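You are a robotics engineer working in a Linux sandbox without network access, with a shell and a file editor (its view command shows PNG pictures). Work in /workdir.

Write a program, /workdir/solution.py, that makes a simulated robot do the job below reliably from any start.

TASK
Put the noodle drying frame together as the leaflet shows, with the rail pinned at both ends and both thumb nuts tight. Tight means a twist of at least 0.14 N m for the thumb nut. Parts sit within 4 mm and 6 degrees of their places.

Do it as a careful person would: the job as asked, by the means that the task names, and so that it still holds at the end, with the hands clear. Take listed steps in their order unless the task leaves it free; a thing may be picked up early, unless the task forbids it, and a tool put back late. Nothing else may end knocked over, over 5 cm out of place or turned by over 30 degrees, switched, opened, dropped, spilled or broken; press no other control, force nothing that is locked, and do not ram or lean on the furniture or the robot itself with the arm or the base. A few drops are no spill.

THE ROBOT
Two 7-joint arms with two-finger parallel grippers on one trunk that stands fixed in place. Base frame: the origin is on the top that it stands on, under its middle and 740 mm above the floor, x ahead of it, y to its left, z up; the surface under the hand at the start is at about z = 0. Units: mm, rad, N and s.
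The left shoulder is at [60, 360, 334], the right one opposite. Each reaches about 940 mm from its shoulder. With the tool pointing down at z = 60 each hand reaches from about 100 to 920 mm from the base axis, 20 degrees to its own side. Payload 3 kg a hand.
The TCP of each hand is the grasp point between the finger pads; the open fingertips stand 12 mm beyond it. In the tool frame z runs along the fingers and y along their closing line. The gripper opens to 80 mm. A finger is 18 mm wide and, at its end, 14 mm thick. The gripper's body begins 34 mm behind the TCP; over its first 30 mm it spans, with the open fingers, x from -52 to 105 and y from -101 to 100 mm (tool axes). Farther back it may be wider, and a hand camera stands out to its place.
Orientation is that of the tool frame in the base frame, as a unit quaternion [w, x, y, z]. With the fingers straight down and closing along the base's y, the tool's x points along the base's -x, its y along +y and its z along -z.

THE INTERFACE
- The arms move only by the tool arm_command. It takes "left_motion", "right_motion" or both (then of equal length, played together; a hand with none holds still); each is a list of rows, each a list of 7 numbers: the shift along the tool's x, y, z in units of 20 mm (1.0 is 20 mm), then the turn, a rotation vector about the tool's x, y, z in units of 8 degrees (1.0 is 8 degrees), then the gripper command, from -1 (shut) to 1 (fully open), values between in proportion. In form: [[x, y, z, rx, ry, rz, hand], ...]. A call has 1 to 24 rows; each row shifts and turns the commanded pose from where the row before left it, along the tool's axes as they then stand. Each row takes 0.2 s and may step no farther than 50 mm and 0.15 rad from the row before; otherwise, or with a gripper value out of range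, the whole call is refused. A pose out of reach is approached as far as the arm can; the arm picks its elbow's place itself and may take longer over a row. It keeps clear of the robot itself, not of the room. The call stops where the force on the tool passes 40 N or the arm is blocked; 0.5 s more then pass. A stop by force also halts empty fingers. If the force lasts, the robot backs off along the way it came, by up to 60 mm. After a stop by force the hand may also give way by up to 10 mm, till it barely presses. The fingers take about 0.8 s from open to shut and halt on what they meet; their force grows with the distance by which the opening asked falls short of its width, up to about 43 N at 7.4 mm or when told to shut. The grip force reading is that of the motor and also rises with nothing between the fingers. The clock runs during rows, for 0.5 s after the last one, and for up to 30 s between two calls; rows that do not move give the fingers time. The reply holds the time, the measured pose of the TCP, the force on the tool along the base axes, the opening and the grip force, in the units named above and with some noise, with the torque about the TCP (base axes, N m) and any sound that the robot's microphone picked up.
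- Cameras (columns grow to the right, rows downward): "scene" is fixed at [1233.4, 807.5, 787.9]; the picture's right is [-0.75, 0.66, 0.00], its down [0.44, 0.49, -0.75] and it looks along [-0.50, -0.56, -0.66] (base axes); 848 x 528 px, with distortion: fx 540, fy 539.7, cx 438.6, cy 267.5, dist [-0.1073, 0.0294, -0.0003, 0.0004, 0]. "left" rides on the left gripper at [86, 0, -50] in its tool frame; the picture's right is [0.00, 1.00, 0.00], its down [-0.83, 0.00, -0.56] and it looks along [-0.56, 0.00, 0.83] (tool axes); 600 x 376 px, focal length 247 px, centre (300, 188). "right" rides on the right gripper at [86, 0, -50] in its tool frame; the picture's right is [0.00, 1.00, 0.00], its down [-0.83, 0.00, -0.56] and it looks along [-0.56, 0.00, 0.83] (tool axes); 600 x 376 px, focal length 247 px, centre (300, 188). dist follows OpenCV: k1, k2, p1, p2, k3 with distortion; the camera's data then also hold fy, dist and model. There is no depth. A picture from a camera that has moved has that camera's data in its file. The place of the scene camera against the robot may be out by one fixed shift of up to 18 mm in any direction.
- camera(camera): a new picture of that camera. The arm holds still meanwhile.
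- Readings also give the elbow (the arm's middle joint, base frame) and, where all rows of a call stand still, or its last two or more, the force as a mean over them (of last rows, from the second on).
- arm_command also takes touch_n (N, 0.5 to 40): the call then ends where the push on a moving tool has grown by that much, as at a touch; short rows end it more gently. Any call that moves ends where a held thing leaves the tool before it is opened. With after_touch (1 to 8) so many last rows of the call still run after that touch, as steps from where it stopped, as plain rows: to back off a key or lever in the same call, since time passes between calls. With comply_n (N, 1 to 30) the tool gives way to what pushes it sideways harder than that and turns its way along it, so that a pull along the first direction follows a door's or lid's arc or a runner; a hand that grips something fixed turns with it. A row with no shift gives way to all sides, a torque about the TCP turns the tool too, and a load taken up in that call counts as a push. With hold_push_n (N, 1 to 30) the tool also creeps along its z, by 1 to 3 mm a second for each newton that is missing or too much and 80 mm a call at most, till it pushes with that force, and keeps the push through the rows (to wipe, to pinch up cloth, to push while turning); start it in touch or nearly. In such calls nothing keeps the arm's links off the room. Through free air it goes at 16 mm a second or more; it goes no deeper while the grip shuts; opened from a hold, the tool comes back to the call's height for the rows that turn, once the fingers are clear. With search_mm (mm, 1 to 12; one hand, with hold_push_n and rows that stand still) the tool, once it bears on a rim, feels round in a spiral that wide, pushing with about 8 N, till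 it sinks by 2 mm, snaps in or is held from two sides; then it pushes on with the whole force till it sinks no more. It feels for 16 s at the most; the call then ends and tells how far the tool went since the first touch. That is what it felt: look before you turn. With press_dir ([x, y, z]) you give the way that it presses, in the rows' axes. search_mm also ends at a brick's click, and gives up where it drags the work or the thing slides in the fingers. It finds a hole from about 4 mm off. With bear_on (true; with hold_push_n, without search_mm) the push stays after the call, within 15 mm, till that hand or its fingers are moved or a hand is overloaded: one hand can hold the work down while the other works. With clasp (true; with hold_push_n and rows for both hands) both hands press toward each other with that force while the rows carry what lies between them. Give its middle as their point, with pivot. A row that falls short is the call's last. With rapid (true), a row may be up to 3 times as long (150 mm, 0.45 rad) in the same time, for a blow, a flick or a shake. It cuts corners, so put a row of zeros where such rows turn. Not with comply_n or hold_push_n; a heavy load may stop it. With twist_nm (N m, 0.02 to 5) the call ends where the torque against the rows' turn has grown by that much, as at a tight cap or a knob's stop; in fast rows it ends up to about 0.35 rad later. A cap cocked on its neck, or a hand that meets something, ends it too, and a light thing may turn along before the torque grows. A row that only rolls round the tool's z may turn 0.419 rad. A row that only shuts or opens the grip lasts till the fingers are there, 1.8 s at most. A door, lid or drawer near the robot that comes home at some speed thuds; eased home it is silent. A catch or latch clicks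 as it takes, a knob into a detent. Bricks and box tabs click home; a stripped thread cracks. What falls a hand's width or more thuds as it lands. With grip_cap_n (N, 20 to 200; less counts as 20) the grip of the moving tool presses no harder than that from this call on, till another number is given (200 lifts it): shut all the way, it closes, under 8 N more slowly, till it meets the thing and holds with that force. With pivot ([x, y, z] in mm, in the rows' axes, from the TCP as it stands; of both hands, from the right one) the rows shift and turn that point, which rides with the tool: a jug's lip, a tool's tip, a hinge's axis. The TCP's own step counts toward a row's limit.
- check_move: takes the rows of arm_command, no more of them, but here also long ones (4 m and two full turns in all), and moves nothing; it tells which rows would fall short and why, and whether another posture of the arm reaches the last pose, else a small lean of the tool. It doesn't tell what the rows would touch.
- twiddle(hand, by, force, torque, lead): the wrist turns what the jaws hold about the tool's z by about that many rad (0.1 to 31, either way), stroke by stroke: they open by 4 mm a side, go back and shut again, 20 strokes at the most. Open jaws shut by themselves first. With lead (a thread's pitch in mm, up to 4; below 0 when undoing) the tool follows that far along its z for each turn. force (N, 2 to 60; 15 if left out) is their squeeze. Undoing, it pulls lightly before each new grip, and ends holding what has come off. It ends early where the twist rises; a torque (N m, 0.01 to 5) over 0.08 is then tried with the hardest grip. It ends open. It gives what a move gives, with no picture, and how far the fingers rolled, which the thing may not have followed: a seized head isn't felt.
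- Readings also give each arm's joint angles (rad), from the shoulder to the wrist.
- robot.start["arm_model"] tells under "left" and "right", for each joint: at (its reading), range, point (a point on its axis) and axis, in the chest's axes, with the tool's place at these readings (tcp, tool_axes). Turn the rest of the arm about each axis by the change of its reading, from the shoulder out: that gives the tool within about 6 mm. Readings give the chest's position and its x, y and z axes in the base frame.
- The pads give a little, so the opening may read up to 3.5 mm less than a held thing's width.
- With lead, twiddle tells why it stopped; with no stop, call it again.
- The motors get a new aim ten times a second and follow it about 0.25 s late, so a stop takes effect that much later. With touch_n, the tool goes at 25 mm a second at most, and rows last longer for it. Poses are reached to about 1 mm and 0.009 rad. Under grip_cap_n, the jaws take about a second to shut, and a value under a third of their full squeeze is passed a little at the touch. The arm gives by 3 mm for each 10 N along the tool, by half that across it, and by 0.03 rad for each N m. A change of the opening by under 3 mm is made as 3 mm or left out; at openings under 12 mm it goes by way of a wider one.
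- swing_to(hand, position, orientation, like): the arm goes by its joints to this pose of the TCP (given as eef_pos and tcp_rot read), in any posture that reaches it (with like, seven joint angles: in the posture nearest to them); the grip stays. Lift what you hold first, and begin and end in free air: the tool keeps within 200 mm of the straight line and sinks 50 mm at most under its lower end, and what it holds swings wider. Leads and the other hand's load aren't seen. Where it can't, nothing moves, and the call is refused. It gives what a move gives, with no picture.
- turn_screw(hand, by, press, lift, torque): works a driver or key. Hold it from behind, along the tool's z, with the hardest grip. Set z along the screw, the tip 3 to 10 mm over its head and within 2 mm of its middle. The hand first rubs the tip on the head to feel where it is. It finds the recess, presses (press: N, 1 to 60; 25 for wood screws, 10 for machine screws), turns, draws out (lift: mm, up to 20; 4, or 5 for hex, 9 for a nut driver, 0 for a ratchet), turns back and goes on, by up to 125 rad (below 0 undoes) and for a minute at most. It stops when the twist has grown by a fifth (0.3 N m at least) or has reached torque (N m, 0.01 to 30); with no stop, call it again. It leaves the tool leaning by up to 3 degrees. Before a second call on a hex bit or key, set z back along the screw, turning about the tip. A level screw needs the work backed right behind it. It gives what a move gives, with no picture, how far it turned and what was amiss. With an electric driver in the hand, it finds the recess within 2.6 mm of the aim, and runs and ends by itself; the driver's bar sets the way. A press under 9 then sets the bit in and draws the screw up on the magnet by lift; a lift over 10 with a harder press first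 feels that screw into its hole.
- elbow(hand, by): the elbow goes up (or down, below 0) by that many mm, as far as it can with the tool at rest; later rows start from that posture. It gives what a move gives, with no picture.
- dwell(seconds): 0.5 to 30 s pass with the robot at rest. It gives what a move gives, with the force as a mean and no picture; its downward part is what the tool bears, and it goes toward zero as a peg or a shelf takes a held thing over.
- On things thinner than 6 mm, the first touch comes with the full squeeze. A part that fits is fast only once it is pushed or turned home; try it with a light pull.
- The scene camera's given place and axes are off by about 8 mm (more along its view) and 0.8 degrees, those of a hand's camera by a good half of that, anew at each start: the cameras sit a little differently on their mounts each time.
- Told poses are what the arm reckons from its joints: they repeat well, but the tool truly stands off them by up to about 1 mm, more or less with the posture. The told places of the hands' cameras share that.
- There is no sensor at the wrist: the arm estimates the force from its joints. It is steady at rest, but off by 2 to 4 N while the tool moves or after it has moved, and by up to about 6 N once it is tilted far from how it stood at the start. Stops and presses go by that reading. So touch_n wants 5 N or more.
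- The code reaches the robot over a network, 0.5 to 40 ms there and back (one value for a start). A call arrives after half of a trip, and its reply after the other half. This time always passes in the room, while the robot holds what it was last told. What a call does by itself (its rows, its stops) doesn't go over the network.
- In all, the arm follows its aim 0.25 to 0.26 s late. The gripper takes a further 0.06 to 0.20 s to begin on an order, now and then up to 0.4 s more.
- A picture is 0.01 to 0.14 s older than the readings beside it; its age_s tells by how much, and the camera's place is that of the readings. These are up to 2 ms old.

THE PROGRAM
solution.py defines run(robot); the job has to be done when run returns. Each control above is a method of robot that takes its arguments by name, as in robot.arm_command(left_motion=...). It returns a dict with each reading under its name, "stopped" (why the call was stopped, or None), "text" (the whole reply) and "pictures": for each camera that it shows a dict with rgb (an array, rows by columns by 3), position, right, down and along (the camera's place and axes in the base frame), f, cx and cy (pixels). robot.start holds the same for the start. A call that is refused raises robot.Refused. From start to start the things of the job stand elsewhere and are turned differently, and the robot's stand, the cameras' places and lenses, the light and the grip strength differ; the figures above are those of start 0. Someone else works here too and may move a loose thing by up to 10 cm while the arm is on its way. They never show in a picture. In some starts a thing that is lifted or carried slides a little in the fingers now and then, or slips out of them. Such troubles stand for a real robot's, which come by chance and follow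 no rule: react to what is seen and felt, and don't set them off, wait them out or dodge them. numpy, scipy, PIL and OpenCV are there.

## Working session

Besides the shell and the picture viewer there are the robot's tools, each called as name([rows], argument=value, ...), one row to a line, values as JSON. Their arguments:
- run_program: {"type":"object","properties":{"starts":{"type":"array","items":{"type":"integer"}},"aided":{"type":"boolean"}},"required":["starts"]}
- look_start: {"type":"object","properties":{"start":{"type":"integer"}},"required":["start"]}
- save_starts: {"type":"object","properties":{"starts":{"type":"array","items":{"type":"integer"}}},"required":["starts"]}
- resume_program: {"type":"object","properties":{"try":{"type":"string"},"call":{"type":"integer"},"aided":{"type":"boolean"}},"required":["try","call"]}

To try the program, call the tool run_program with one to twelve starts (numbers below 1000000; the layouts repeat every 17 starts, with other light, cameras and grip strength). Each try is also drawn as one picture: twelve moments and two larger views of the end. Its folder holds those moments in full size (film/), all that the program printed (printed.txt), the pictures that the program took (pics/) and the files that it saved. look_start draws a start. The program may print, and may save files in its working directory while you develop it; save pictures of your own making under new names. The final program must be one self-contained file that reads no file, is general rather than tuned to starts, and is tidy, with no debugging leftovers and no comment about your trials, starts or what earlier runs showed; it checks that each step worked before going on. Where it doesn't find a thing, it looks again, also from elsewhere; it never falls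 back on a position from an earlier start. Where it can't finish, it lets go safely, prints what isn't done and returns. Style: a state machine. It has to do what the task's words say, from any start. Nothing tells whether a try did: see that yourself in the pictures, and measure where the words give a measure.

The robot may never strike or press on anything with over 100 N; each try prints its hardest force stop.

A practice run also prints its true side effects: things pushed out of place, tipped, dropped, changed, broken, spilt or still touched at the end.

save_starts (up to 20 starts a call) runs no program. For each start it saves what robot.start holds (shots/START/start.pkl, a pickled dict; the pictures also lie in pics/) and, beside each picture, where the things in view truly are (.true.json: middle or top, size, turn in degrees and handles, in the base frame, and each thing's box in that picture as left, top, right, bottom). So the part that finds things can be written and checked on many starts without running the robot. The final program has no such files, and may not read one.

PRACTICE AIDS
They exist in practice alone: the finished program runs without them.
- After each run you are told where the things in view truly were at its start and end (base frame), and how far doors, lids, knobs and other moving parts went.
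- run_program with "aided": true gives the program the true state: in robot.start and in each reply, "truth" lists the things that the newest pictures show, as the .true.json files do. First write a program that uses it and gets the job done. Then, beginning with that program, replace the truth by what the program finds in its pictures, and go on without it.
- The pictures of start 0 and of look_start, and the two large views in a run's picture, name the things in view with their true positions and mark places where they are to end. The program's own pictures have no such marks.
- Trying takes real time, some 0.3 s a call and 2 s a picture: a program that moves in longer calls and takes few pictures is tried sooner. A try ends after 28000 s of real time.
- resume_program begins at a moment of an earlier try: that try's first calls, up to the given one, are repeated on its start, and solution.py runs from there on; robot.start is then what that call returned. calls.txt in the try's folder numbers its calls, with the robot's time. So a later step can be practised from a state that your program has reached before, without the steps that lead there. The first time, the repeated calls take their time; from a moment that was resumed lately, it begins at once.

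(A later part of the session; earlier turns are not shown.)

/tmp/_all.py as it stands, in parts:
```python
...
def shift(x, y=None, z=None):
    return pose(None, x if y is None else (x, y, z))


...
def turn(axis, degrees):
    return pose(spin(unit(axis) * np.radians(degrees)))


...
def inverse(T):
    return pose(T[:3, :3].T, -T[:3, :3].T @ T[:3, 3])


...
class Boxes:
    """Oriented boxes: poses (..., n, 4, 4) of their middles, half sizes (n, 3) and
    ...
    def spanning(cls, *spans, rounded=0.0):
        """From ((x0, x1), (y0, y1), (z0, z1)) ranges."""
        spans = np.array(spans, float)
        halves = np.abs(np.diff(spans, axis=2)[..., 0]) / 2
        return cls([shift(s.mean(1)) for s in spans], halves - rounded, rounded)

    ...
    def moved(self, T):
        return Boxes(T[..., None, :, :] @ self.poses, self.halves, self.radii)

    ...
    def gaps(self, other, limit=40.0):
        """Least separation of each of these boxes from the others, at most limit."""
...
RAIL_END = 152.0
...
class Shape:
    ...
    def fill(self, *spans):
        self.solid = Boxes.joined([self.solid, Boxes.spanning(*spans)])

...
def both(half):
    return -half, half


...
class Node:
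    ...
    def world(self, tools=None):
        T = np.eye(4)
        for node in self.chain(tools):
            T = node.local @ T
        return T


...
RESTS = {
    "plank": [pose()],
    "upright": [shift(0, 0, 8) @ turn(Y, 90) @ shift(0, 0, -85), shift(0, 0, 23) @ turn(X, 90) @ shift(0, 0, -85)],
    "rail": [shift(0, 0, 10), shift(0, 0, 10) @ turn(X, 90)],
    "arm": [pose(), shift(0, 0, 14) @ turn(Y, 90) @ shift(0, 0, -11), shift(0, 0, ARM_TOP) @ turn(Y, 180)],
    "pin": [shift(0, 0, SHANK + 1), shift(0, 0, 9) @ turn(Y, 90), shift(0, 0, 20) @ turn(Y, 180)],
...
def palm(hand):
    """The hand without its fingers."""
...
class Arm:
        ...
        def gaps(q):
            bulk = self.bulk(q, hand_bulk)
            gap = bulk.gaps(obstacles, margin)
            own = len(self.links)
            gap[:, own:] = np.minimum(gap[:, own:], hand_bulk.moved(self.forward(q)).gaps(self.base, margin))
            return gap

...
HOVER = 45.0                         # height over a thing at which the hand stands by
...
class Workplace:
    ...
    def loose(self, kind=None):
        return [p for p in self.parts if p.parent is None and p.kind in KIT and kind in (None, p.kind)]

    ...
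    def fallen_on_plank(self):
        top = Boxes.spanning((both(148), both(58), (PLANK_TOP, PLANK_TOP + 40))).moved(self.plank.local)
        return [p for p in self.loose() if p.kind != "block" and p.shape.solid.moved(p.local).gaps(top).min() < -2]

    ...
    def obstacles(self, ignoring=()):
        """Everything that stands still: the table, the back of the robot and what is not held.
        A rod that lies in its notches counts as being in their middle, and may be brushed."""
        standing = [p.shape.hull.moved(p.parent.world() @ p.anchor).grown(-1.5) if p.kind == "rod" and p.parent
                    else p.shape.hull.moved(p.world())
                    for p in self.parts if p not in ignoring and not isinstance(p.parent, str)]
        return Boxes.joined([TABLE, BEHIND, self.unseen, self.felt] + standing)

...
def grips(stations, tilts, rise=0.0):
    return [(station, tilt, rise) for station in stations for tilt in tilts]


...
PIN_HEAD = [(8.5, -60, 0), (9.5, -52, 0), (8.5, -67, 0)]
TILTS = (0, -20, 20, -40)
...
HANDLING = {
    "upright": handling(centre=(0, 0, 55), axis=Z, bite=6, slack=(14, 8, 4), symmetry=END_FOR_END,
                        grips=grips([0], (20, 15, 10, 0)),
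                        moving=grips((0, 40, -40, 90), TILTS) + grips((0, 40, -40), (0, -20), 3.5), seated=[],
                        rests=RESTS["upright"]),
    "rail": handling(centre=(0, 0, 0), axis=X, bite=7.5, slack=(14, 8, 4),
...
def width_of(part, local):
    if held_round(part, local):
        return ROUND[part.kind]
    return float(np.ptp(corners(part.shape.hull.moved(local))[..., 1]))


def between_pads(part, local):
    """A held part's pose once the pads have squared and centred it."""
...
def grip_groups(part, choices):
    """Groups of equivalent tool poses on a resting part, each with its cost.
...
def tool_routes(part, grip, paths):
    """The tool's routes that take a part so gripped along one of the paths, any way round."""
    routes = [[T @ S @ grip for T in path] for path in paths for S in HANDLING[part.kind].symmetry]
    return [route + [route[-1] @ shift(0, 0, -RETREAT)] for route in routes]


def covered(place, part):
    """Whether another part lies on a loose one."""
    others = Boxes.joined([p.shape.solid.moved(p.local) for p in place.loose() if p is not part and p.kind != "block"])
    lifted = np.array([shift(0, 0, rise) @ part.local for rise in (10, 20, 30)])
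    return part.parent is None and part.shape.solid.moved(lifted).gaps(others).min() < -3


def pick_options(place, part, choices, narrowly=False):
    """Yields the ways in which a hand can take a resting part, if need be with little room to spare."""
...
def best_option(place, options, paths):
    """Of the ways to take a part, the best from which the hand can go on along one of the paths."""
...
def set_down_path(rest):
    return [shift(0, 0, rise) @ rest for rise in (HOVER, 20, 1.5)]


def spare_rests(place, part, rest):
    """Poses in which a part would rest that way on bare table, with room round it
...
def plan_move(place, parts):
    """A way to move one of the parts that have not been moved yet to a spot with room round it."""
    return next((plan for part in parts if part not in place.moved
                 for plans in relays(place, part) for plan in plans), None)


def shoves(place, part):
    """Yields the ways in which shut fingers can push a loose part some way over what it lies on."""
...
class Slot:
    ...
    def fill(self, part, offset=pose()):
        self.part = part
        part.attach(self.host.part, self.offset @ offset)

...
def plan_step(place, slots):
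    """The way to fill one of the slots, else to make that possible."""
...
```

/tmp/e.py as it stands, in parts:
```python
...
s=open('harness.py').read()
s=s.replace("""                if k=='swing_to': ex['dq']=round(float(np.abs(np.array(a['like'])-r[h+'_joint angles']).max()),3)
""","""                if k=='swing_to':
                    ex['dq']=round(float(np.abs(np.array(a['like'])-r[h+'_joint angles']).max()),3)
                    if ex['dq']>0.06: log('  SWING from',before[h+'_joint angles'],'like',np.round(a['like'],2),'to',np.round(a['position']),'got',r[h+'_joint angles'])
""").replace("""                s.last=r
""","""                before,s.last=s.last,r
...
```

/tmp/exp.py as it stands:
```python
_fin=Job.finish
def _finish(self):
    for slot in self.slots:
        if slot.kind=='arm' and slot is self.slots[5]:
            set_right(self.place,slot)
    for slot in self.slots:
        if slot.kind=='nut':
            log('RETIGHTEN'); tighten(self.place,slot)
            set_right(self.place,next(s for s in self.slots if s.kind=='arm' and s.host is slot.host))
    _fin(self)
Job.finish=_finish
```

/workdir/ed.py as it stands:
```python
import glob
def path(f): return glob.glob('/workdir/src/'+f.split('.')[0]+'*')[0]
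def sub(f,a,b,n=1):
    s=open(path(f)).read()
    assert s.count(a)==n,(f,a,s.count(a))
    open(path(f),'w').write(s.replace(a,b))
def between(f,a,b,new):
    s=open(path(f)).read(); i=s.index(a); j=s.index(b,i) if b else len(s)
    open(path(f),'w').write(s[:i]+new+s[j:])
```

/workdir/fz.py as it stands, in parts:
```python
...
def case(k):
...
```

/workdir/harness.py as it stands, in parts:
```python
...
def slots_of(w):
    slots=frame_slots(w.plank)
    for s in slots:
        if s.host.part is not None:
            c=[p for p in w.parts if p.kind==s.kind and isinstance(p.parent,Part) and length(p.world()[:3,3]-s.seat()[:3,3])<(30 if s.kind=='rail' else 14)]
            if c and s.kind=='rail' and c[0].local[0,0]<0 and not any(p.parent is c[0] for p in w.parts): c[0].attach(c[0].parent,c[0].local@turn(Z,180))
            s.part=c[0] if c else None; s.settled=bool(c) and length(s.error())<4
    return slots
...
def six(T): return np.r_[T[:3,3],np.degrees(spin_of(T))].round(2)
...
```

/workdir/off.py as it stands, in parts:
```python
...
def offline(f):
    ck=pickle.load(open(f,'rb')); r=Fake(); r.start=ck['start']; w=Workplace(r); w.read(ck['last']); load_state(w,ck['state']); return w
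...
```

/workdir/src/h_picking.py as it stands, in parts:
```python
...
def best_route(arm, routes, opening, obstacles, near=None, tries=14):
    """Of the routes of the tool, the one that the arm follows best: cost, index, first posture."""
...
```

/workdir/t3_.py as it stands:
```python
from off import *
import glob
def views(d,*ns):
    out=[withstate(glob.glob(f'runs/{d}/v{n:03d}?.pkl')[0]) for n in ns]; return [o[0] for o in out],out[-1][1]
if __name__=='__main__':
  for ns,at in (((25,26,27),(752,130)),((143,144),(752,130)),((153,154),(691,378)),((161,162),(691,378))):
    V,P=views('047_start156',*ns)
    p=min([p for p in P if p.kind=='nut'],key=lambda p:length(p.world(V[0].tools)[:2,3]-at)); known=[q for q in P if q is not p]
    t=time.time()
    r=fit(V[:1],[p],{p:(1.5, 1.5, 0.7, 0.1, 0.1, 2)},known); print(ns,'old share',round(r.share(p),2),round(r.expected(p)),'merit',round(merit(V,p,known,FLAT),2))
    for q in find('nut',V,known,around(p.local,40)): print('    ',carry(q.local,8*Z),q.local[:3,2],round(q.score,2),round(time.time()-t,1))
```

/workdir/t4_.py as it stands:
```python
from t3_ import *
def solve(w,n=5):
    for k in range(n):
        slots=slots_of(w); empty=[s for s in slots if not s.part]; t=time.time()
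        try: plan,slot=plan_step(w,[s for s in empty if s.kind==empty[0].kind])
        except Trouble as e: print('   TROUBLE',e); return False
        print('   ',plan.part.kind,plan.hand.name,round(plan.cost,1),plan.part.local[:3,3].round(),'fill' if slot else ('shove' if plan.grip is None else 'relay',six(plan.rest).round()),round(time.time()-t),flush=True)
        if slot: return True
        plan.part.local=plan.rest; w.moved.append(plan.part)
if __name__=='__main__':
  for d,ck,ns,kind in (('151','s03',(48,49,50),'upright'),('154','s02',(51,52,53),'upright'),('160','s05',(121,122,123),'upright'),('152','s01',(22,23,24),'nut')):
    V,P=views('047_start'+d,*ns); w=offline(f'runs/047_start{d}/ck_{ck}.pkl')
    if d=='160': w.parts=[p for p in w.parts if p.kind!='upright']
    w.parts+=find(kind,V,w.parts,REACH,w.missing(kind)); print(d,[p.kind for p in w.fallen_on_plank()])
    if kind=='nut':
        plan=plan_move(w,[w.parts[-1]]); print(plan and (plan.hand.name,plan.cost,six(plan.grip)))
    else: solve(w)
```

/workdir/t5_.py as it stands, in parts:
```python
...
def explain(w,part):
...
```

```bash
cd /workdir; pgrep -af python | head; cat > t6_.py <<'E'
from t5_ import *
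w=offline('runs/048_start165/ck_s04.pkl')
pins=w.loose('pin'); slots=slots_of(w)
print([six(p.local).round() for p in pins])
# first pin into the left slot
sl=[s for s in slots if s.kind=='pin']; sl[1].fill(pins[0])
part=pins[1]; explain(w,part)
E
timeout 400 python3 t6_.py; tail -30 runs/048_start165/log.txt | cut -c1-220
```

```text
STATE recover
#442 t=849.2 dwell r [331.2, -718.8, 380.4] F[-0.5, 1.3, 0.6] gap 79.8 {'seconds': 1} 
#443 t=850.1 arm_c l [672.8, 289.3, 343.4] F[-1.6, -1.0, 0.0] gap 80.0 {'touch_n': 20, 'rows': 2} 
STATE inspect
#444 t=851.5 swing l [633.8, 164.9, 346.8] F[0.6, 0.6, -1.9] gap 80.0 {'dq': 0.005} 
#445 t=852.7 swing l [582.7, 56.8, 370.2] F[0.2, -0.4, -0.8] gap 80.0 {'dq': 0.024} 
#446 camera left
   = v135l
#447 t=853.9 swing l [633.0, 165.2, 346.7] F[1.1, 0.0, -0.8] gap 80.0 {'dq': 0.003} 
#448 t=855.2 swing l [672.5, 290.0, 343.4] F[-1.2, 0.2, 0.6] gap 80.0 {'dq': 0.024} 
#449 camera left
   = v136l
#450 camera scene
   = v137s
  fit plank 0.99/180 upright 0.91/135,0.93/128 pin 0.94/8 rail 0.93/143
  skew [np.float64(-0.05), np.float64(0.16)]
  inspect pin [ 0.01  0.08  0.02 -0.13 -0.01 -0.  ] 0.94 8 [0.93 0.7 ]
  inspect upright [ 0.02  0.07  0.07 -0.   -0.17  0.16] 0.91 124 [0.94 0.81]
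  inspect upright [ 0.09 -0.01 -0.05 -0.07  0.36 -0.05] 0.93 120 [0.92 0.78]
STATE choose
TROUBLE no pin can be taken to its place
#451 t=886.8 dwell r [331.5, -718.6, 380.2] F[-0.5, 0.0, -0.1] gap 79.8 {'seconds': 1} 
#452 t=888.2 swing l [620.4, 479.0, 359.0] F[-0.1, 0.3, 0.3] gap 80.0 {'dq': 0.02} 
  SWING from [-0.382, 0.346, 0.003, 1.543, 0.459, 1.733, 1.185] like [-0.62  0.01 -0.03  1.92  0.21  1.45  1.32] to [493. 636. 374.] got [-0.473, 0.007, -0.175, 1.922, 0.215, 1.449, 1.325]
#453 t=889.6 swing l [493.2, 635.8, 374.0] F[0.1, 0.4, 0.3] gap 80.0 {'dq': 0.145} 
#454 t=891.0 swing l [329.4, 719.9, 379.6] F[1.3, -0.6, -0.3] gap 80.0 {'dq': 0.02} 
#455 camera left
#456 camera right
#457 camera scene
JUDGE upright 0.7 1.8 | rail 1.5 | pin 1.2 267.0 | arm 327.0 528.5 | nut 409.2 354.6 | rod 366.0 349.9 335.8 313.1 306.5 302.8 t 891.0 yaw [0, 0] [0] [10, 61] [-59, -59, -59, -59, -59, -63]Traceback (most recent call last):
  File "/workdir/t6_.py", line 1, in <module>
    from t5_ import *
  File "/workdir/t5_.py", line 1, in <module>
    from fz import *
  File "/workdir/fz.py", line 4, in <module>
    seed=int(sys.argv[1]); rng=np.random.default_rng(seed); LOG=open('/dev/null','w')
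             ~~~~~~~~^^^
IndexError: list index out of range
```

```bash
cd /workdir; timeout 500 python3 t6_.py 0
```

```text
[array([778., 228.,  29.,  -0.,  -0.,   0.]), array([ 755.,  111.,   20.,   -0., -180.,    0.])]
 part [ 755.  111.   20.   -0. -180.    0.] plank [576. 166.  -0.  -0.   0.  78.] table [[168.0, 908.0], [-554.0, 854.0]] slots [[547.0, 35.0, 106.0]]
 options 9 [('left', np.float64(1.3)), ('right', np.float64(1.7)), ('left', np.float64(1.2)), ('left', np.float64(1.8)), ('left', np.float64(1.8)), ('right', np.float64(3.4)), ('left', np.float64(2.8)), ('left', np.float64(2.4))] narrow 9
 way 0 rests 60 put 0 onward 40 both 0
 way 1 rests 60 put 0 onward 34 both 0
 way 2 rests 60 put 40 onward 0 both 0
```

```bash
cd /workdir; cat > t7_.py <<'E'
from t5_ import *
def dig(w,part):
    obst=w.obstacles([part]); 
    print(six(part.local).round(), 'plank',six(w.plank.local).round(), 'covered',covered(w,part))
    for p in w.parts:
        if p is not part:
            g=p.shape.hull.moved(p.world()).gaps(part.shape.hull.moved(part.local),200).min()
            if g<120: print('   near',p.kind,p.world()[:3,3].round(),round(g))
    n=0
    for cost,tools in grip_groups(part,HANDLING[part.kind].moving):
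        local=inverse(tools[0])@part.world(); span=width_of(part,local)
        route=[shift(0,0,r)@tools[0] for r in (HOVER+10,25,12,0)]
        for hand in w.hands.values():
            r=why(hand,route,span+4,obst)
            if np.isfinite(r[-1]).any(): print('  ',round(cost,1),hand.name,'z',tools[0][:3,2].round(2),r[1],r[5],r[7]); n+=1
    print(n)
for k in (2145,2050):
    w,part,text=case(k); print(text); dig(w,part)
E
timeout 300 python3 t7_.py 0 | cut -c1-160
```

```text
2145 046_start146 pin st4 xy[789. 357.] plank[  76. -151.] on0 axis0.0
[789. 357.   9.  38.  84. -38.] plank [642. 274.  -0.  -0.   0.  93.] covered False
   near plank [641. 274.  -0.] 71
   near block [826. 320.   0.] -3
   near upright [636. 390.  28.] 108
   3.0 left z [ 0.  0. -1.] [  8.   -2.1 -13.4 -13.4] [1.1] [0.]
   3.0 left z [ 0.  0. -1.] [  8.   -2.1 -13.4 -13.4] [1.04] [0.]
   3.0 left z [ 0.26  0.22 -0.94] [  8.   -2.1 -15.  -16.1] [1.45] [0.01]
   3.0 left z [-0.26 -0.22 -0.94] [  8.   -2.1 -13.5 -14.5] [0.53] [0.53]
   3.0 left z [-0.26 -0.22 -0.94] [  8.   -2.1 -13.5 -14.5] [0.54] [0.53]
   3.0 left z [ 0.26  0.22 -0.94] [  8.   -2.1 -15.  -16.1] [1.48] [0.01]
   3.0 left z [ 0.49  0.42 -0.77] [ -4.1  -4.1 -15.1 -17.6] [inf] [0.09]
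   3.0 left z [ 0.65  0.57 -0.5 ] [ -4.3 -15.2 -15.2 -17.8] [inf] [0.17]
   0.0 left z [ 0.57 -0.65 -0.5 ] [ -9.3  -8.4 -11.6 -16.5] [inf] [0.14]
   0.3 left z [ 0.52 -0.6  -0.62] [ -6.6  -7.  -11.1 -12. ] [inf] [0.12]
   0.6 left z [ 0.6  -0.7  -0.39] [-13.  -13.  -21.6 -25.8] [inf] [0.16]
   0.9 left z [ 0.  0. -1.] [  8.   -2.1 -14.3 -14.3] [0.63] [0.]
   0.9 left z [ 0.  0. -1.] [  8.   -2.1 -14.3 -14.3] [3.36] [1.87]
   1.2 left z [-0.22  0.26 -0.94] [  8.   -2.1 -14.5 -15.3] [0.88] [0.75]
   1.2 left z [ 0.22 -0.26 -0.94] [  8.   -2.1 -15.1 -16.6] [inf] [0.22]
   1.5 left z [ 0.22 -0.26 -0.94] [  8.   -2.1 -15.1 -16.6] [inf] [0.01]
   1.8 left z [ 0.42 -0.49 -0.77] [ -5.4  -5.4 -15.1 -18. ] [inf] [0.07]
   2.1 left z [ 0.  0. -1.] [  8.   -2.1 -11.  -11. ] [0.71] [0.]
   2.1 left z [ 0.  0. -1.] [  8.   -2.1 -15.1 -17.6] [3.46] [2.]
   2.4 left z [-0.22  0.26 -0.94] [  8.   -2.1 -11.3 -12. ] [0.57] [0.5]
   2.4 left z [ 0.22 -0.26 -0.94] [  8.   -2.1 -15.1 -19.9] [inf] [0.25]
   2.4 left z [ 0.22 -0.26 -0.94] [  8.   -1.9 -13.4 -13.4] [inf] [0.01]
   2.4 left z [ 0.42 -0.49 -0.77] [ -3.1  -3.2 -15.1 -21.3] [inf] [0.07]
23
2050 046_start146 pin st4 xy[872. 324.] plank[  39. -233.] on0 axis0.0
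[872. 324.   9.  85.  58. -85.] plank [642. 274.  -0.  -0.   0.  93.] covered False
   near block [826. 320.   0.] 11
   3.0 left z [ 0.32 -0.13 -0.94] [ 8.   8.   1.5 -2.9] [1.59] [0.55]
   3.0 left z [ 0.32 -0.13 -0.94] [ 8.   8.   1.5 -2.9] [0.19] [0.]
   3.0 left z [ 0.6  -0.24 -0.77] [  8.    8.   -2.1 -14.1] [1.43] [0.45]
   3.0 left z [ 0.8  -0.32 -0.5 ] [  8.  -13.9 -26.1 -27.6] [inf] [0.27]
   0.0 left z [ 0.32  0.8  -0.5 ] [  8.   -2.1  -7.2 -16.1] [inf] [3.3]
   0.3 left z [ 0.29  0.73 -0.62] [  8.   -2.1  -7.8 -16.5] [inf] [1.78]
   1.2 left z [ 0.13  0.32 -0.94] [  8.   -2.1  -4.1 -10.5] [inf] [1.98]
   1.5 left z [ 0.13  0.32 -0.94] [  8.   -2.1  -4.1 -10.5] [inf] [1.97]
   1.8 left z [ 0.24  0.6  -0.77] [  8.   -0.8  -4.4 -12.7] [inf] [1.34]
   2.4 left z [ 0.13  0.32 -0.94] [  8.   -2.1  -5.9 -10.5] [inf] [1.74]
   2.4 left z [ 0.24  0.6  -0.77] [  8.    1.   -2.6 -10.8] [inf] [1.47]
11
```

```bash
cd /workdir; cat > e_.py <<'E'
from ed import sub
sub('h_','''                    moving=PIN_HEAD + grips((0, -5), TILTS), seated=PIN_HEAD, rests=RESTS["pin"]),''',
'''                    moving=PIN_HEAD + grips((0, -5), TILTS) + [(8.5, -45, 2), (8.5, -35, 2), (-8.5, 25, 2)],
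                    seated=PIN_HEAD, rests=RESTS["pin"]),''')
E
python3 e_.py; cat dev.py | head -20; cat > t8_.py <<'E'
from t5_ import *
for k in (2006,1154):
    w,part,text=case(k); print(text)
    plan=plan_move(w,w.fallen_on_plank()); print(plan.hand.name,six(plan.grip),six(plan.rest)); part.local=plan.rest; w.moved.append(part)
    explain(w,part)
E
(timeout 400 python3 t6_.py 0 > /tmp/a.txt 2>&1 &  timeout 400 python3 t8_.py 0; wait; cat /tmp/a.txt) | cut -c1-250
```

```text
import glob,os,pickle,json,sys
LOG=sys.stdout
_src=''.join(open(f).read()+'\n\n' for f in sorted(glob.glob('/workdir/src/*.py')))
open('/tmp/_all.py','w').write(_src)
exec(compile(_src,'/tmp/_all.py','exec'))
np.set_printoptions(precision=2,suppress=True,linewidth=170)
def pk(f): return pickle.load(open(f,'rb'))['pic']
def load(i): return pickle.load(open(f'/workdir/shots/{i}/start.pkl','rb'))
def truth(i):
    d={}
    for c in ('scene','left','right'):
        for t in json.load(open(f'/workdir/shots/{i}/pics/000_{c}.true.json'))['things']:
            d[(t['name'],tuple(t['centre']))]=t
    return [d[k] for k in sorted(d)]
def draw(view,parts,sc=2,crop=None):
    im=cv2.resize(view.rgb,None,fx=sc,fy=sc,interpolation=cv2.INTER_CUBIC)
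    for p in parts:
        m=view.match(p,parts,1.5)
        px=view.project(carry(p.world(view.tools),m.points))
        for q,e in zip(px,m.errors):
2006 046_start147 rail st2 xy[611. 153.] plank[74. 31.] on1 axis0.0
left [-60.    4.5   0.   90.    0.   -0. ] [660. 338. 152.   0.  90.   0.]
 part [660. 338. 152.   0.  90.   0.] plank [647.  82.  -1.  -0.   0.  94.] table [[172.0, 892.0], [-598.0, 794.0]] slots [[647.0, 82.0, 97.0]]
 options 0 [] narrow 0
 way 0 rests 48 put 0 onward 36 both 0
 way 1 rests 60 put 0 onward 39 both 0
 way 2 rests 48 put 0 onward 0 both 0
1154 044_start137 rail st2 xy[679. 210.] plank[ 87. -40.] on1 axis0.0
left [ 0.    6.85  0.   89.   15.69 15.69] [696. 410. 152.   0.  90.   0.]
 part [696. 410. 152.   0.  90.   0.] plank [631. 128.  -0.   0.  -0.  84.] table [[168.0, 900.0], [-550.0, 842.0]] slots [[631.0, 128.0, 98.0]]
 options 0 [] narrow 0
 way 0 rests 53 put 0 onward 38 both 0
 way 1 rests 60 put 0 onward 39 both 0
 way 2 rests 53 put 0 onward 0 both 0
[array([778., 228.,  29.,  -0.,  -0.,   0.]), array([ 755.,  111.,   20.,   -0., -180.,    0.])]
 part [ 755.  111.   20.   -0. -180.    0.] plank [576. 166.  -0.  -0.   0.  78.] table [[168.0, 908.0], [-554.0, 854.0]] slots [[547.0, 35.0, 106.0]]
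 options 14 [('left', np.float64(1.3)), ('right', np.float64(1.7)), ('left', np.float64(1.2)), ('left', np.float64(1.8)), ('left', np.float64(1.8)), ('right', np.float64(3.4)), ('left', np.float64(2.8)), ('left', np.float64(2.4))] narrow 14
 way 0 rests 60 put 0 onward 40 both 0
 way 1 rests 60 put 0 onward 35 both 0
 way 2 rests 60 put 40 onward 0 both 0
```

```bash
cd /workdir; cat > t6_.py <<'E'
from t5_ import *
w=offline('runs/048_start165/ck_s04.pkl')
pins=w.loose('pin'); slots=slots_of(w)
sl=[s for s in slots if s.kind=='pin']; sl[1].fill(pins[0])
part=pins[1]
rests=spare_rests(w,part,RESTS['pin'][1])
for ch in [(8.5,-45,2),(8.5,-35,2),(-8.5,25,2),(-8.5,45,2),(8.5,-45,6),(8.5,-52,4),(8.5,-52,8),(8.5,-60,8),(8.5,35,2),(8.5,45,2),(-8.5,-45,2)]:
    opts=list(pick_options(w,part,[ch]))
    print(ch,[(o.hand.name,round(float(o.cost),1),six(o.grip).round().tolist()) for o in opts])
    if opts:
        o=opts[0]; print('    put',sum(bool(best_option(w,opts,[set_down_path(r)])) for r in rests[:12]))
        routes=np.array(tool_routes(part,o.grip,[set_down_path(rests[0])])); k=routes[:,2,2,2].argmin()
        print('    ',routes[k,2,:3,2],routes[k,2,:3,3],why(o.hand,routes[k],23,w.obstacles([part])))
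E
timeout 400 python3 t6_.py 0 | cut -c1-250
```

```text
(8.5, -45, 2) [('left', 0.1, [-3.0, 8.0, -1.0, 27.0, 39.0, -66.0]), ('right', 0.8, [1.0, -8.0, -1.0, -39.0, 33.0, 94.0])]
    put 0
     [-0.71 -0.   -0.71] [696.85 410.    19.  ] ('gaps', array([  8. ,   3.2, -15.3,   8. ]), 'box', array([0, 2, 2, 0]), 'cost', array([inf]), 'free', array([inf]))
(8.5, -35, 2) [('left', 0.0, [-3.0, 8.0, -1.0, 21.0, 30.0, -68.0]), ('right', 1.9, [1.0, -8.0, -1.0, -30.0, 26.0, 97.0])]
    put 0
     [-0.82 -0.   -0.57] [696.99 410.    19.  ] ('gaps', array([  8. , -13.2, -31.7,  -8.7]), 'box', array([0, 2, 2, 2]), 'cost', array([inf]), 'free', array([inf]))
(-8.5, 25, 2) [('left', 0.4, [3.0, 8.0, -1.0, 15.0, -22.0, 69.0])]
    put 0
     [-0.91  0.   -0.42] [696.68 410.    19.  ] ('gaps', array([  8. ,   6.4, -12.1,   4.8]), 'box', array([0, 1, 1, 1]), 'cost', array([inf]), 'free', array([inf]))
(-8.5, 45, 2) []
(8.5, -45, 6) [('left', 0.0, [-3.0, 8.0, -5.0, 27.0, 39.0, -66.0]), ('right', 0.7, [1.0, -8.0, -5.0, -39.0, 33.0, 94.0])]
    put 0
     [-0.71 -0.   -0.71] [700.85 410.    19.  ] ('gaps', array([  8. ,   3.2, -15.3,   8. ]), 'box', array([0, 2, 2, 0]), 'cost', array([inf]), 'free', array([inf]))
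(8.5, -52, 4) [('left', 0.5, [-1.0, 8.0, -2.0, 36.0, 43.0, -74.0]), ('right', 0.9, [1.0, -8.0, -2.0, -45.0, 38.0, 92.0])]
    put 0
     [-0.62  0.   -0.79] [698.48 410.    19.  ] ('gaps', array([ 8. ,  8. , -3.2,  8. ]), 'box', array([0, 0, 2, 0]), 'cost', array([inf]), 'free', array([inf]))
(8.5, -52, 8) [('left', 0.3, [-1.0, 8.0, -6.0, 36.0, 43.0, -74.0]), ('right', 0.6, [1.0, -8.0, -6.0, -45.0, 38.0, 92.0])]
    put 0
     [-0.62  0.   -0.79] [702.48 410.    19.  ] ('gaps', array([ 8. ,  8. , -3.2,  8. ]), 'box', array([0, 0, 2, 0]), 'cost', array([inf]), 'free', array([inf]))
(8.5, -60, 8) []
(8.5, 35, 2) [('left', 1.0, [3.0, -8.0, -1.0, 33.0, -23.0, 106.0])]
    put 0
     [-0.82 -0.   -0.57] [696.99 410.     2.  ] ('gaps', array([  8. ,   0.7, -17.8,   5.2]), 'box', array([0, 1, 1, 1]), 'cost', array([inf]), 'free', array([inf]))
(8.5, 45, 2) []
(-8.5, -45, 2) [('left', 0.0, [3.0, -8.0, -1.0, 27.0, 39.0, -66.0]), ('right', 1.4, [-1.0, 8.0, -1.0, -39.0, 33.0, 94.0])]
    put 0
     [-0.71 -0.   -0.71] [696.85 410.     2.  ] ('gaps', array([  8. , -13.8, -32.3,  -4. ]), 'box', array([0, 2, 2, 2]), 'cost', array([inf]), 'free', array([inf]))
```

```bash
cd /workdir; cat > e_.py <<'E'
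from ed import sub
sub('h_','''                    moving=PIN_HEAD + grips((0, -5), TILTS) + [(8.5, -45, 2), (8.5, -35, 2), (-8.5, 25, 2)],
                    seated=PIN_HEAD, rests=RESTS["pin"]),''',
'''                    moving=PIN_HEAD + grips((0, -5), TILTS) + [(4, -45, 0), (4, -50, 1)], seated=PIN_HEAD,
                    rests=RESTS["pin"][:2] + [shift(0, 0, 15.3) @ turn(Y, 110), RESTS["pin"][2]]),''')
sub('h_','''# and a nut that lies upside down is tipped on to its rim.''','''# and a nut or a pin that is upside down is tipped on to its side.''')
sub('h_','''                     grips=grips([12 - RAIL_END], (25, 20, 15)) + grips([7], (-65, -72), RAIL_END - 18),
                     moving=grips((0, 60, 120), TILTS) + grips((0, 60, 120), (0, -20), 8) + [(-120, 20, 0)],
''','''                     grips=grips([12 - RAIL_END], (25, 20, 15)) + RAIL_ON_END,
                     moving=grips((0, 60, 120), TILTS) + grips((0, 60, 120), (0, -20), 8) + [(-120, 20, 0)]
                     + RAIL_ON_END + grips([0], TILTS, RAIL_END - 12),
''')
sub('h_','''TILTS = (0, -20, 20, -40)
''','''RAIL_ON_END = grips([7], (-65, -72), RAIL_END - 18)
TILTS = (0, -20, 20, -40)
''')
E
python3 e_.py; cat > t6_.py <<'E'
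from t5_ import *
from t4_ import solve as solve4
w=offline('runs/048_start165/ck_s04.pkl')
pins=w.loose('pin'); slots=slots_of(w)
sl=[s for s in slots if s.kind=='pin']; sl[1].fill(pins[0])
part=pins[1]
plan,slot=plan_step(w,[sl[0]]); print(plan.hand.name,plan.cost,six(plan.grip),six(plan.rest))
for k in (2006,1154,1101,2052):
    w,part,text=case(k); print(text,solve(w,part),flush=True)
E
cat > t7_.py <<'E'
from t5_ import *
def dig(w,part):
    obst=w.obstacles([part]); 
    print(six(part.local).round(), 'plank',six(w.plank.local).round(), 'covered',covered(w,part))
    for p in w.parts:
        if p is not part:
            g=p.shape.hull.moved(p.world()).gaps(part.shape.hull.moved(part.local),200).min()
            if g<120: print('   near',p.kind,p.world()[:3,3].round(),round(g))
    print([(p.hand.name,round(p.cost,1),(p.rest-part.local)[:3,3].round()) for p in shoves(w,part)])
w=offline('runs/048_start170/ck_06.pkl'); dig(w,w.loose('arm')[0])
E
(timeout 500 python3 t6_.py 0 > /tmp/a.txt 2>&1 &  timeout 400 python3 t7_.py 0; wait; cat /tmp/a.txt) | cut -c1-350
```

```text
[679. 292.  14.  75.  65. -75.] plank [641. 121.  -0.  -0.   0.  84.] covered False
   near plank [641. 121.  -0.] 1
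   near block [826. 171.   0.] 41
   near pin [655. 254. 106.] 52
   near upright [653. 236.  28.] 29
   near rail [641. 121.  98.] 60
[]
left 5.597264941079305 [ -1.65   9.36   1.52  36.12  43.05 -74.07] [696.  410.   15.3   0.  110.    0. ]
2006 046_start147 rail st2 xy[611. 153.] plank[74. 31.] on1 axis0.0 ok R* R* F*
1154 044_start137 rail st2 xy[679. 210.] plank[ 87. -40.] on1 axis0.0 ok R* R* F*
1101 046_start147 rail st2 xy[690.  83.] plank[ -3. -43.] on1 axis0.0 ok R* R* F*
2052 044_start135 rail st2 xy[607. 185.] plank[17. -6.] on1 axis0.0 ok R* R* F*
```

```bash
cd /workdir; cat > t7_.py <<'E'
from t5_ import *
def dig(w,part):
    obst=w.obstacles([part]); own=part.shape.hull.moved(part.world())
    for cost,tools in grip_groups(part,HANDLING[part.kind].moving):
        local=inverse(tools[0])@part.world(); span=width_of(part,local); width=width_of(part,between_pads(part,local))
        route=[shift(0,0,r)@tools[0] for r in (HOVER+10,25,12,0)]
        pad = Boxes.spanning((both(9), (width / 2 - 7, width / 2 + 7), (-6, 12)))
        for hand in list(w.hands.values())[:1]:
            r=why(hand,route,span+4,obst)
            print('  ',round(cost,1),hand.name,tools[0][:3,3].round(),'z',tools[0][:3,2].round(2),'x',tools[0][:3,0].round(1),r[1],r[3],r[5],r[7],round(span),hand.arm.palm.moved(tools[0]).gaps(own).min().round(1),pad.moved(tools[0]).gaps(own).min().round(1))
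w=offline('runs/048_start170/ck_06.pkl'); dig(w,w.loose('arm')[0])
E
timeout 400 python3 t7_.py 0 | cut -c1-200
```

```text
   0.0 left [724. 275.  18.] z [ 0.  0. -1.] x [-1.   0.1  0. ] [-15.1 -15.1 -11.3  -4.8] [4 4 4 2] [inf] [0.] 22 21.0 -7.0
   0.0 left [631. 288.  18.] z [ 0.  0. -1.] x [ 1.  -0.1  0. ] [-34.2 -16.9 -16.9 -16.9] [5 0 0 0] [inf] [0.] 22 21.0 -7.0
   0.3 left [724. 275.  20.] z [-0.34  0.05 -0.94] x [-0.9  0.1  0.3] [-16.  -15.9 -11.5  -7.2] [4 4 4 6] [inf] [0.] 22 14.0 -7.0
   0.3 left [631. 288.  20.] z [ 0.34 -0.05 -0.94] x [ 0.9 -0.1  0.3] [-16.6 -10.   -9.9 -12.2] [5 4 9 9] [inf] [0.1] 22 14.0 -7.0
   0.6 left [724. 275.  20.] z [ 0.34 -0.05 -0.94] x [-0.9  0.1 -0.3] [-19.8 -19.8 -19.8 -24.1] [0 0 0 4] [inf] [0.] 22 2.1 -7.0
   0.6 left [631. 288.  20.] z [-0.34  0.05 -0.94] x [ 0.9 -0.1 -0.3] [-55. -55. -55. -55.] [0 0 0 0] [inf] [0.01] 22 2.1 -7.0
   0.9 left [724. 275.  21.] z [-0.64  0.09 -0.77] x [-0.8  0.1  0.6] [ 1.1  5.3 -4.7 -9.3] [4 6 6 6] [inf] [inf] 22 -2.6 -7.0
   0.9 left [631. 288.  21.] z [ 0.64 -0.09 -0.77] x [ 0.8 -0.1  0.6] [ -8.5   1.6  -9.9 -12.3] [4 4 9 9] [2.67] [1.24] 22 -2.6 -7.0
   1.2 left [754. 271.  18.] z [ 0.  0. -1.] x [-1.   0.1  0. ] [-16.  -16.  -12.   -5.3] [4 4 4 2] [inf] [0.] 22 21.0 -7.0
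   1.2 left [601. 292.  18.] z [ 0.  0. -1.] x [ 1.  -0.1  0. ] [-34.2 -10.8  -9.9 -10.7] [5 4 9 9] [inf] [0.01] 22 21.0 -7.0
   1.5 left [754. 271.  20.] z [-0.34  0.05 -0.94] x [-0.9  0.1  0.3] [-10.5  -4.3   0.5   6. ] [4 4 4 6] [inf] [0.14] 22 16.2 -7.0
   1.5 left [601. 292.  20.] z [ 0.34 -0.05 -0.94] x [ 0.9 -0.1  0.3] [ -9.3  -8.9  -8.4 -11.2] [4 4 9 9] [inf] [0.29] 22 16.2 -7.0
   1.8 left [754. 271.  20.] z [ 0.34 -0.05 -0.94] x [-0.9  0.1 -0.3] [-14.6 -14.2  -9.7  -7.1] [4 4 4 4] [inf] [0.] 22 2.1 -7.0
   1.8 left [601. 292.  20.] z [-0.34  0.05 -0.94] x [ 0.9 -0.1 -0.3] [-38.5 -25.  -25.  -25. ] [5 0 0 0] [inf] [0.] 22 2.1 -7.0
   2.1 left [754. 271.  21.] z [-0.64  0.09 -0.77] x [-0.8  0.1  0.6] [8. 8. 8. 6.] [0 0 0 6] [inf] [inf] 22 6.6 -7.0
   2.1 left [601. 292.  21.] z [ 0.64 -0.09 -0.77] x [ 0.8 -0.1  0.6] [  1.1   3.1  -9.2 -11.3] [4 9 9 9] [1.81] [1.96] 22 6.6 -7.0
   2.4 left [601. 292.  18.] z [ 0.  0. -1.] x [-1.   0.1  0. ] [-10.8 -10.8  -9.9 -10.7] [4 4 6 6] [inf] [0.] 22 21.0 -7.0
   2.4 left [754. 271.  18.] z [ 0.  0. -1.] x [ 1.  -0.1  0. ] [-34.5 -16.  -12.   -5.4] [5 4 4 5] [inf] [0.02] 22 21.0 -7.0
   2.4 left [601. 292.  20.] z [-0.34  0.05 -0.94] x [-0.9  0.1  0.3] [-25. -25. -25. -25.] [0 0 0 0] [inf] [0.] 22 13.9 -7.0
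   2.4 left [754. 271.  20.] z [ 0.34 -0.05 -0.94] x [ 0.9 -0.1  0.3] [-36.5 -36.6 -36.6 -36.6] [5 5 5 5] [inf] [0.] 22 13.9 -7.0
   2.4 left [601. 292.  20.] z [ 0.34 -0.05 -0.94] x [-0.9  0.1 -0.3] [ -9.3  -8.9  -8.4 -11.2] [4 4 6 6] [inf] [0.28] 22 16.2 -7.0
   2.4 left [754. 271.  20.] z [-0.34  0.05 -0.94] x [ 0.9 -0.1 -0.3] [-39.2 -14.2  -1.2   6. ] [5 5 5 6] [inf] [0.16] 22 16.2 -7.0
   2.4 left [601. 292.  21.] z [-0.64  0.09 -0.77] x [-0.8  0.1  0.6] [-56.9 -56.9 -56.9 -56.9] [0 0 0 0] [inf] [0.] 22 -9.0 -7.0
   2.4 left [754. 271.  21.] z [ 0.64 -0.09 -0.77] x [ 0.8 -0.1  0.6] [-30.8 -30.9 -31.3 -33.7] [5 5 5 4] [inf] [0.46] 22 -9.0 -7.0
   2.4 left [724. 275.  26.] z [ 0.  0. -1.] x [-1.   0.1  0. ] [-15.1 -15.1 -15.1  -8.6] [4 4 4 4] [inf] [0.] 22 29.0 -7.0
   2.4 left [631. 288.  26.] z [ 0.  0. -1.] x [ 1.  -0.1  0. ] [-38.6 -16.9 -16.9 -16.9] [5 0 0 0] [inf] [0.01] 22 29.0 -7.0
   2.4 left [754. 271.  26.] z [ 0.  0. -1.] x [-1.   0.1  0. ] [-16.  -16.  -16.   -9.3] [4 4 4 4] [inf] [0.] 22 29.0 -7.0
   2.4 left [601. 292.  26.] z [ 0.  0. -1.] x [ 1.  -0.1  0. ] [-36.4 -12.2 -10.8 -10.7] [5 5 4 9] [inf] [0.] 22 29.0 -7.0
```

```bash
cd /workdir; cat > e_.py <<'E'
from ed import sub
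sub('h_','''moving=grips((47, 77, -77), TILTS) + grips((47, 77), [0], 8), seated=grips([0], (0, -12, 12), 2),
''','''moving=grips((47, 77, -77, 99), TILTS) + grips((47, 77), [0], 8),
                    seated=grips([0], (0, -12, 12), 2),
''')
E
python3 e_.py; cat > t7_.py <<'E'
from t5_ import *
w=offline('runs/048_start170/ck_06.pkl'); print(solve(w,w.loose('arm')[0]))
E
timeout 300 python3 t7_.py 0 | cut -c1-200; ls runs/048_start171 | grep -v pkl; ls runs/004*| head; cat lint.py build.py
```

```text
STUCK 
calls.txt
film
film.png
log.txt
pics
printed.txt
solution.py
calls.txt
film
film.png
g-0.5.pkl
g-0.8.pkl
g-1.pkl
g0.5.pkl
g0.pkl
g1.pkl
h0.pkl
"""undefined and unused names in the final build"""
import ast,builtins,glob,symtable,re
src='\n\n'.join(open(f).read().rstrip('\n')+'\n' for f in sorted(glob.glob('/workdir/src/*.py')))
src=''.join(l for l in src.splitlines(True) if 'file=LOG' not in l)
top=symtable.symtable(src,'s','exec'); known={s.get_name() for s in top.get_symbols() if s.is_assigned() or s.is_imported() or s.is_namespace()}|set(dir(builtins))
def walk(t):
    for s in t.get_symbols():
        if s.is_global() and s.is_referenced() and s.get_name() not in known: print('undefined',s.get_name(),'in',t.get_name())
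    for c in t.get_children(): walk(c)
walk(top)
for n in set(re.findall(r'^\s*(?:def|class) (\w+)|^([A-Z_]+) = ',src,re.M)):
    n=n[0] or n[1]
    if len(re.findall(r'\b'+n+r'\b',src))<2 and not n.startswith('__'): print('never used',n)
for k,l in enumerate(src.splitlines()):
    if len(l)>120: print('long',k+1,len(l))
"""build.py                       -> final solution.py
   build.py exp.py [ck_x.pkl]     -> solution.py = sources + dev harness + experiment files (+ embedded checkpoint)"""
import glob,sys,base64,zlib,pickle
src='\n\n'.join(open(f).read().rstrip('\n')+'\n' for f in sorted(glob.glob('/workdir/src/*.py')))
if len(sys.argv)>1:
    src+='\n\nCK=None\n'+open('/workdir/harness.py').read()
    for f in sys.argv[1:]:
        if f.endswith('.pkl'):
            src+='\nCK=%r\n'%base64.b64encode(zlib.compress(open(f,'rb').read())); print('resume at call',pickle.load(open(f,'rb'))['call'])
        else: src+='\n\n'+open(f).read()
if len(sys.argv)==1: src=''.join(l for l in src.splitlines(True) if 'file=LOG' not in l)
compile(src,'solution.py','exec')
open('/workdir/solution.py','w').write(src); print(len(src.splitlines()),'lines')
```

```bash
cd /workdir; cat > t7_.py <<'E'
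from t5_ import *
def dig(w,part,ch):
    obst=w.obstacles([part]); own=part.shape.hull.moved(part.world())
    for cost,tools in grip_groups(part,ch):
        local=inverse(tools[0])@part.world(); span=width_of(part,local); width=width_of(part,between_pads(part,local))
        route=[shift(0,0,r)@tools[0] for r in (HOVER+10,25,12,0)]
        pad = Boxes.spanning((both(9), (width / 2 - 7, width / 2 + 7), (-6, 12)))
        for hand in list(w.hands.values()):
            r=why(hand,route,span+4,obst)
            if r[1].min()>-3: print('  ',round(cost,1),hand.name,tools[0][:3,3].round(),'z',tools[0][:3,2].round(2),'x',tools[0][:3,0].round(1),r[1],r[3],r[5],r[7],round(span),hand.arm.palm.moved(tools[0]).gaps(own).min().round(1),pad.moved(tools[0]).gaps(own).min().round(1))
w=offline('runs/048_start170/ck_06.pkl'); dig(w,w.loose('arm')[0],grips((99,-99),(0,-10,-20,10,20,-40)))
print(len(list(pick_options(w,w.loose('arm')[0],HANDLING['arm'].moving,narrowly=True))))
E
timeout 400 python3 t7_.py 0 | cut -c1-200
```

```text
   0.6 left [775. 268.  20.] z [-0.34  0.05 -0.94] x [-0.9  0.1  0.3] [7.9 8.  8.  6. ] [4 0 0 6] [inf] [2.03] 22 20.7 -7.0
   0.6 right [775. 268.  20.] z [-0.34  0.05 -0.94] x [-0.9  0.1  0.3] [7.9 8.  8.  6. ] [4 0 0 6] [inf] [inf] 22 20.7 -7.0
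   1.5 left [775. 268.  21.] z [-0.64  0.09 -0.77] x [-0.8  0.1  0.6] [8.  8.  8.  3.5] [0 0 0 0] [inf] [inf] 22 19.8 -7.0
   1.5 right [775. 268.  21.] z [-0.64  0.09 -0.77] x [-0.8  0.1  0.6] [8.  8.  8.  3.5] [0 0 0 0] [inf] [inf] 22 19.8 -7.0
   1.5 left [579. 295.  21.] z [ 0.64 -0.09 -0.77] x [ 0.8 -0.1  0.6] [8.  8.  5.7 5.7] [0 0 9 9] [2.14] [2.17] 22 19.8 -7.0
   1.5 right [579. 295.  21.] z [ 0.64 -0.09 -0.77] x [ 0.8 -0.1  0.6] [8.  8.  5.7 5.7] [0 0 9 9] [inf] [1.86] 22 19.8 -7.0
   2.4 right [775. 268.  20.] z [-0.34  0.05 -0.94] x [ 0.9 -0.1 -0.3] [7.9 8.  8.  6. ] [4 0 0 6] [inf] [inf] 22 20.7 -7.0
0
```

```bash
cd /workdir; grep -n "99" src/h_picking.py; cat > e_.py <<'E'
from ed import sub
sub('h_','''            arm = hand.slim_arm if narrowly else hand.arm
''','''            arm, tries = (hand.slim_arm, 40) if narrowly else (hand.arm, 14)
''')
sub('h_','''best_route(arm, routes, span + slack, obstacles, hand.joints)''','''best_route(arm, routes, span + slack, obstacles, hand.joints, tries)''')
E
python3 e_.py; cat > t7_.py <<'E'
from t5_ import *
w=offline('runs/048_start170/ck_06.pkl'); print([(o.hand.name,o.cost) for o in pick_options(w,w.loose('arm')[0],HANDLING['arm'].moving,narrowly=True)]); print(solve(w,w.loose('arm')[0]))
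E
timeout 400 python3 t7_.py 0 | cut -c1-200
```

```text
44:                    moving=grips((47, 77, -77, 99), TILTS) + grips((47, 77), [0], 8),
[('left', np.float64(4.741643768200497))]
ok R* F*
```

```bash
cd /workdir; rm -rf /tmp/src_048; cp -r src /tmp/src_048; python3 build.py && python3 lint.py; grep -nE "LOG|truth|pickle|open\(|_time|print\(" solution.py | cut -c1-150; grep -niE "#.*(start|trial|run |runs|earlier|try |tries)" solution.py | cut -c1-170; sed -n 1,32p solution.py; md5sum solution.py
```

```text
2782 lines
1362:    def open(self):
1508:                    hand.open()
1880:    hand.open()
2098:    hand.open()
2106:    hand.open()
2125:    hand.open()
2421:    hand.open()
2657:                print(f"Trouble: {trouble}.")
2772:                print(f"Trouble: {trouble}.")
2775:            print("Not done:", ", ".join(undone) or "all of it")
2777:            print("The frame is together." if self.inspected else "Not done: the last check of the frame")
2159:# Heights over the seat at which the part is looked at (hover), starts to go in (depth) and
2172:NUDGES = ((0, 0), (0, 0), (0, -1), (0, 1), (1, 0), (-1, 0))     # aims of one try after another
import contextlib
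import copy
import functools
import itertools
from types import SimpleNamespace

import cv2
import numpy as np
from scipy.optimize import linear_sum_assignment
from scipy.spatial import cKDTree
from scipy.spatial.transform import Rotation

# ----------------------------------------------------------------------------
# Geometry: poses are 4 x 4 matrices, lengths are mm, angles are degrees
# ----------------------------------------------------------------------------

X, Y, Z = np.eye(3)
HANDS = ("left", "right")


def unit(v):
    v = np.asarray(v, float)
    return v / np.maximum(np.linalg.norm(v, axis=-1, keepdims=True), 1e-12)


def length(v):
    return float(np.linalg.norm(v))


def pose(rotation=None, position=(0, 0, 0)):
    T = np.eye(4)
    if rotation is not None:
5db1ff565959b8f80da8e97f97c4e781  solution.py
```

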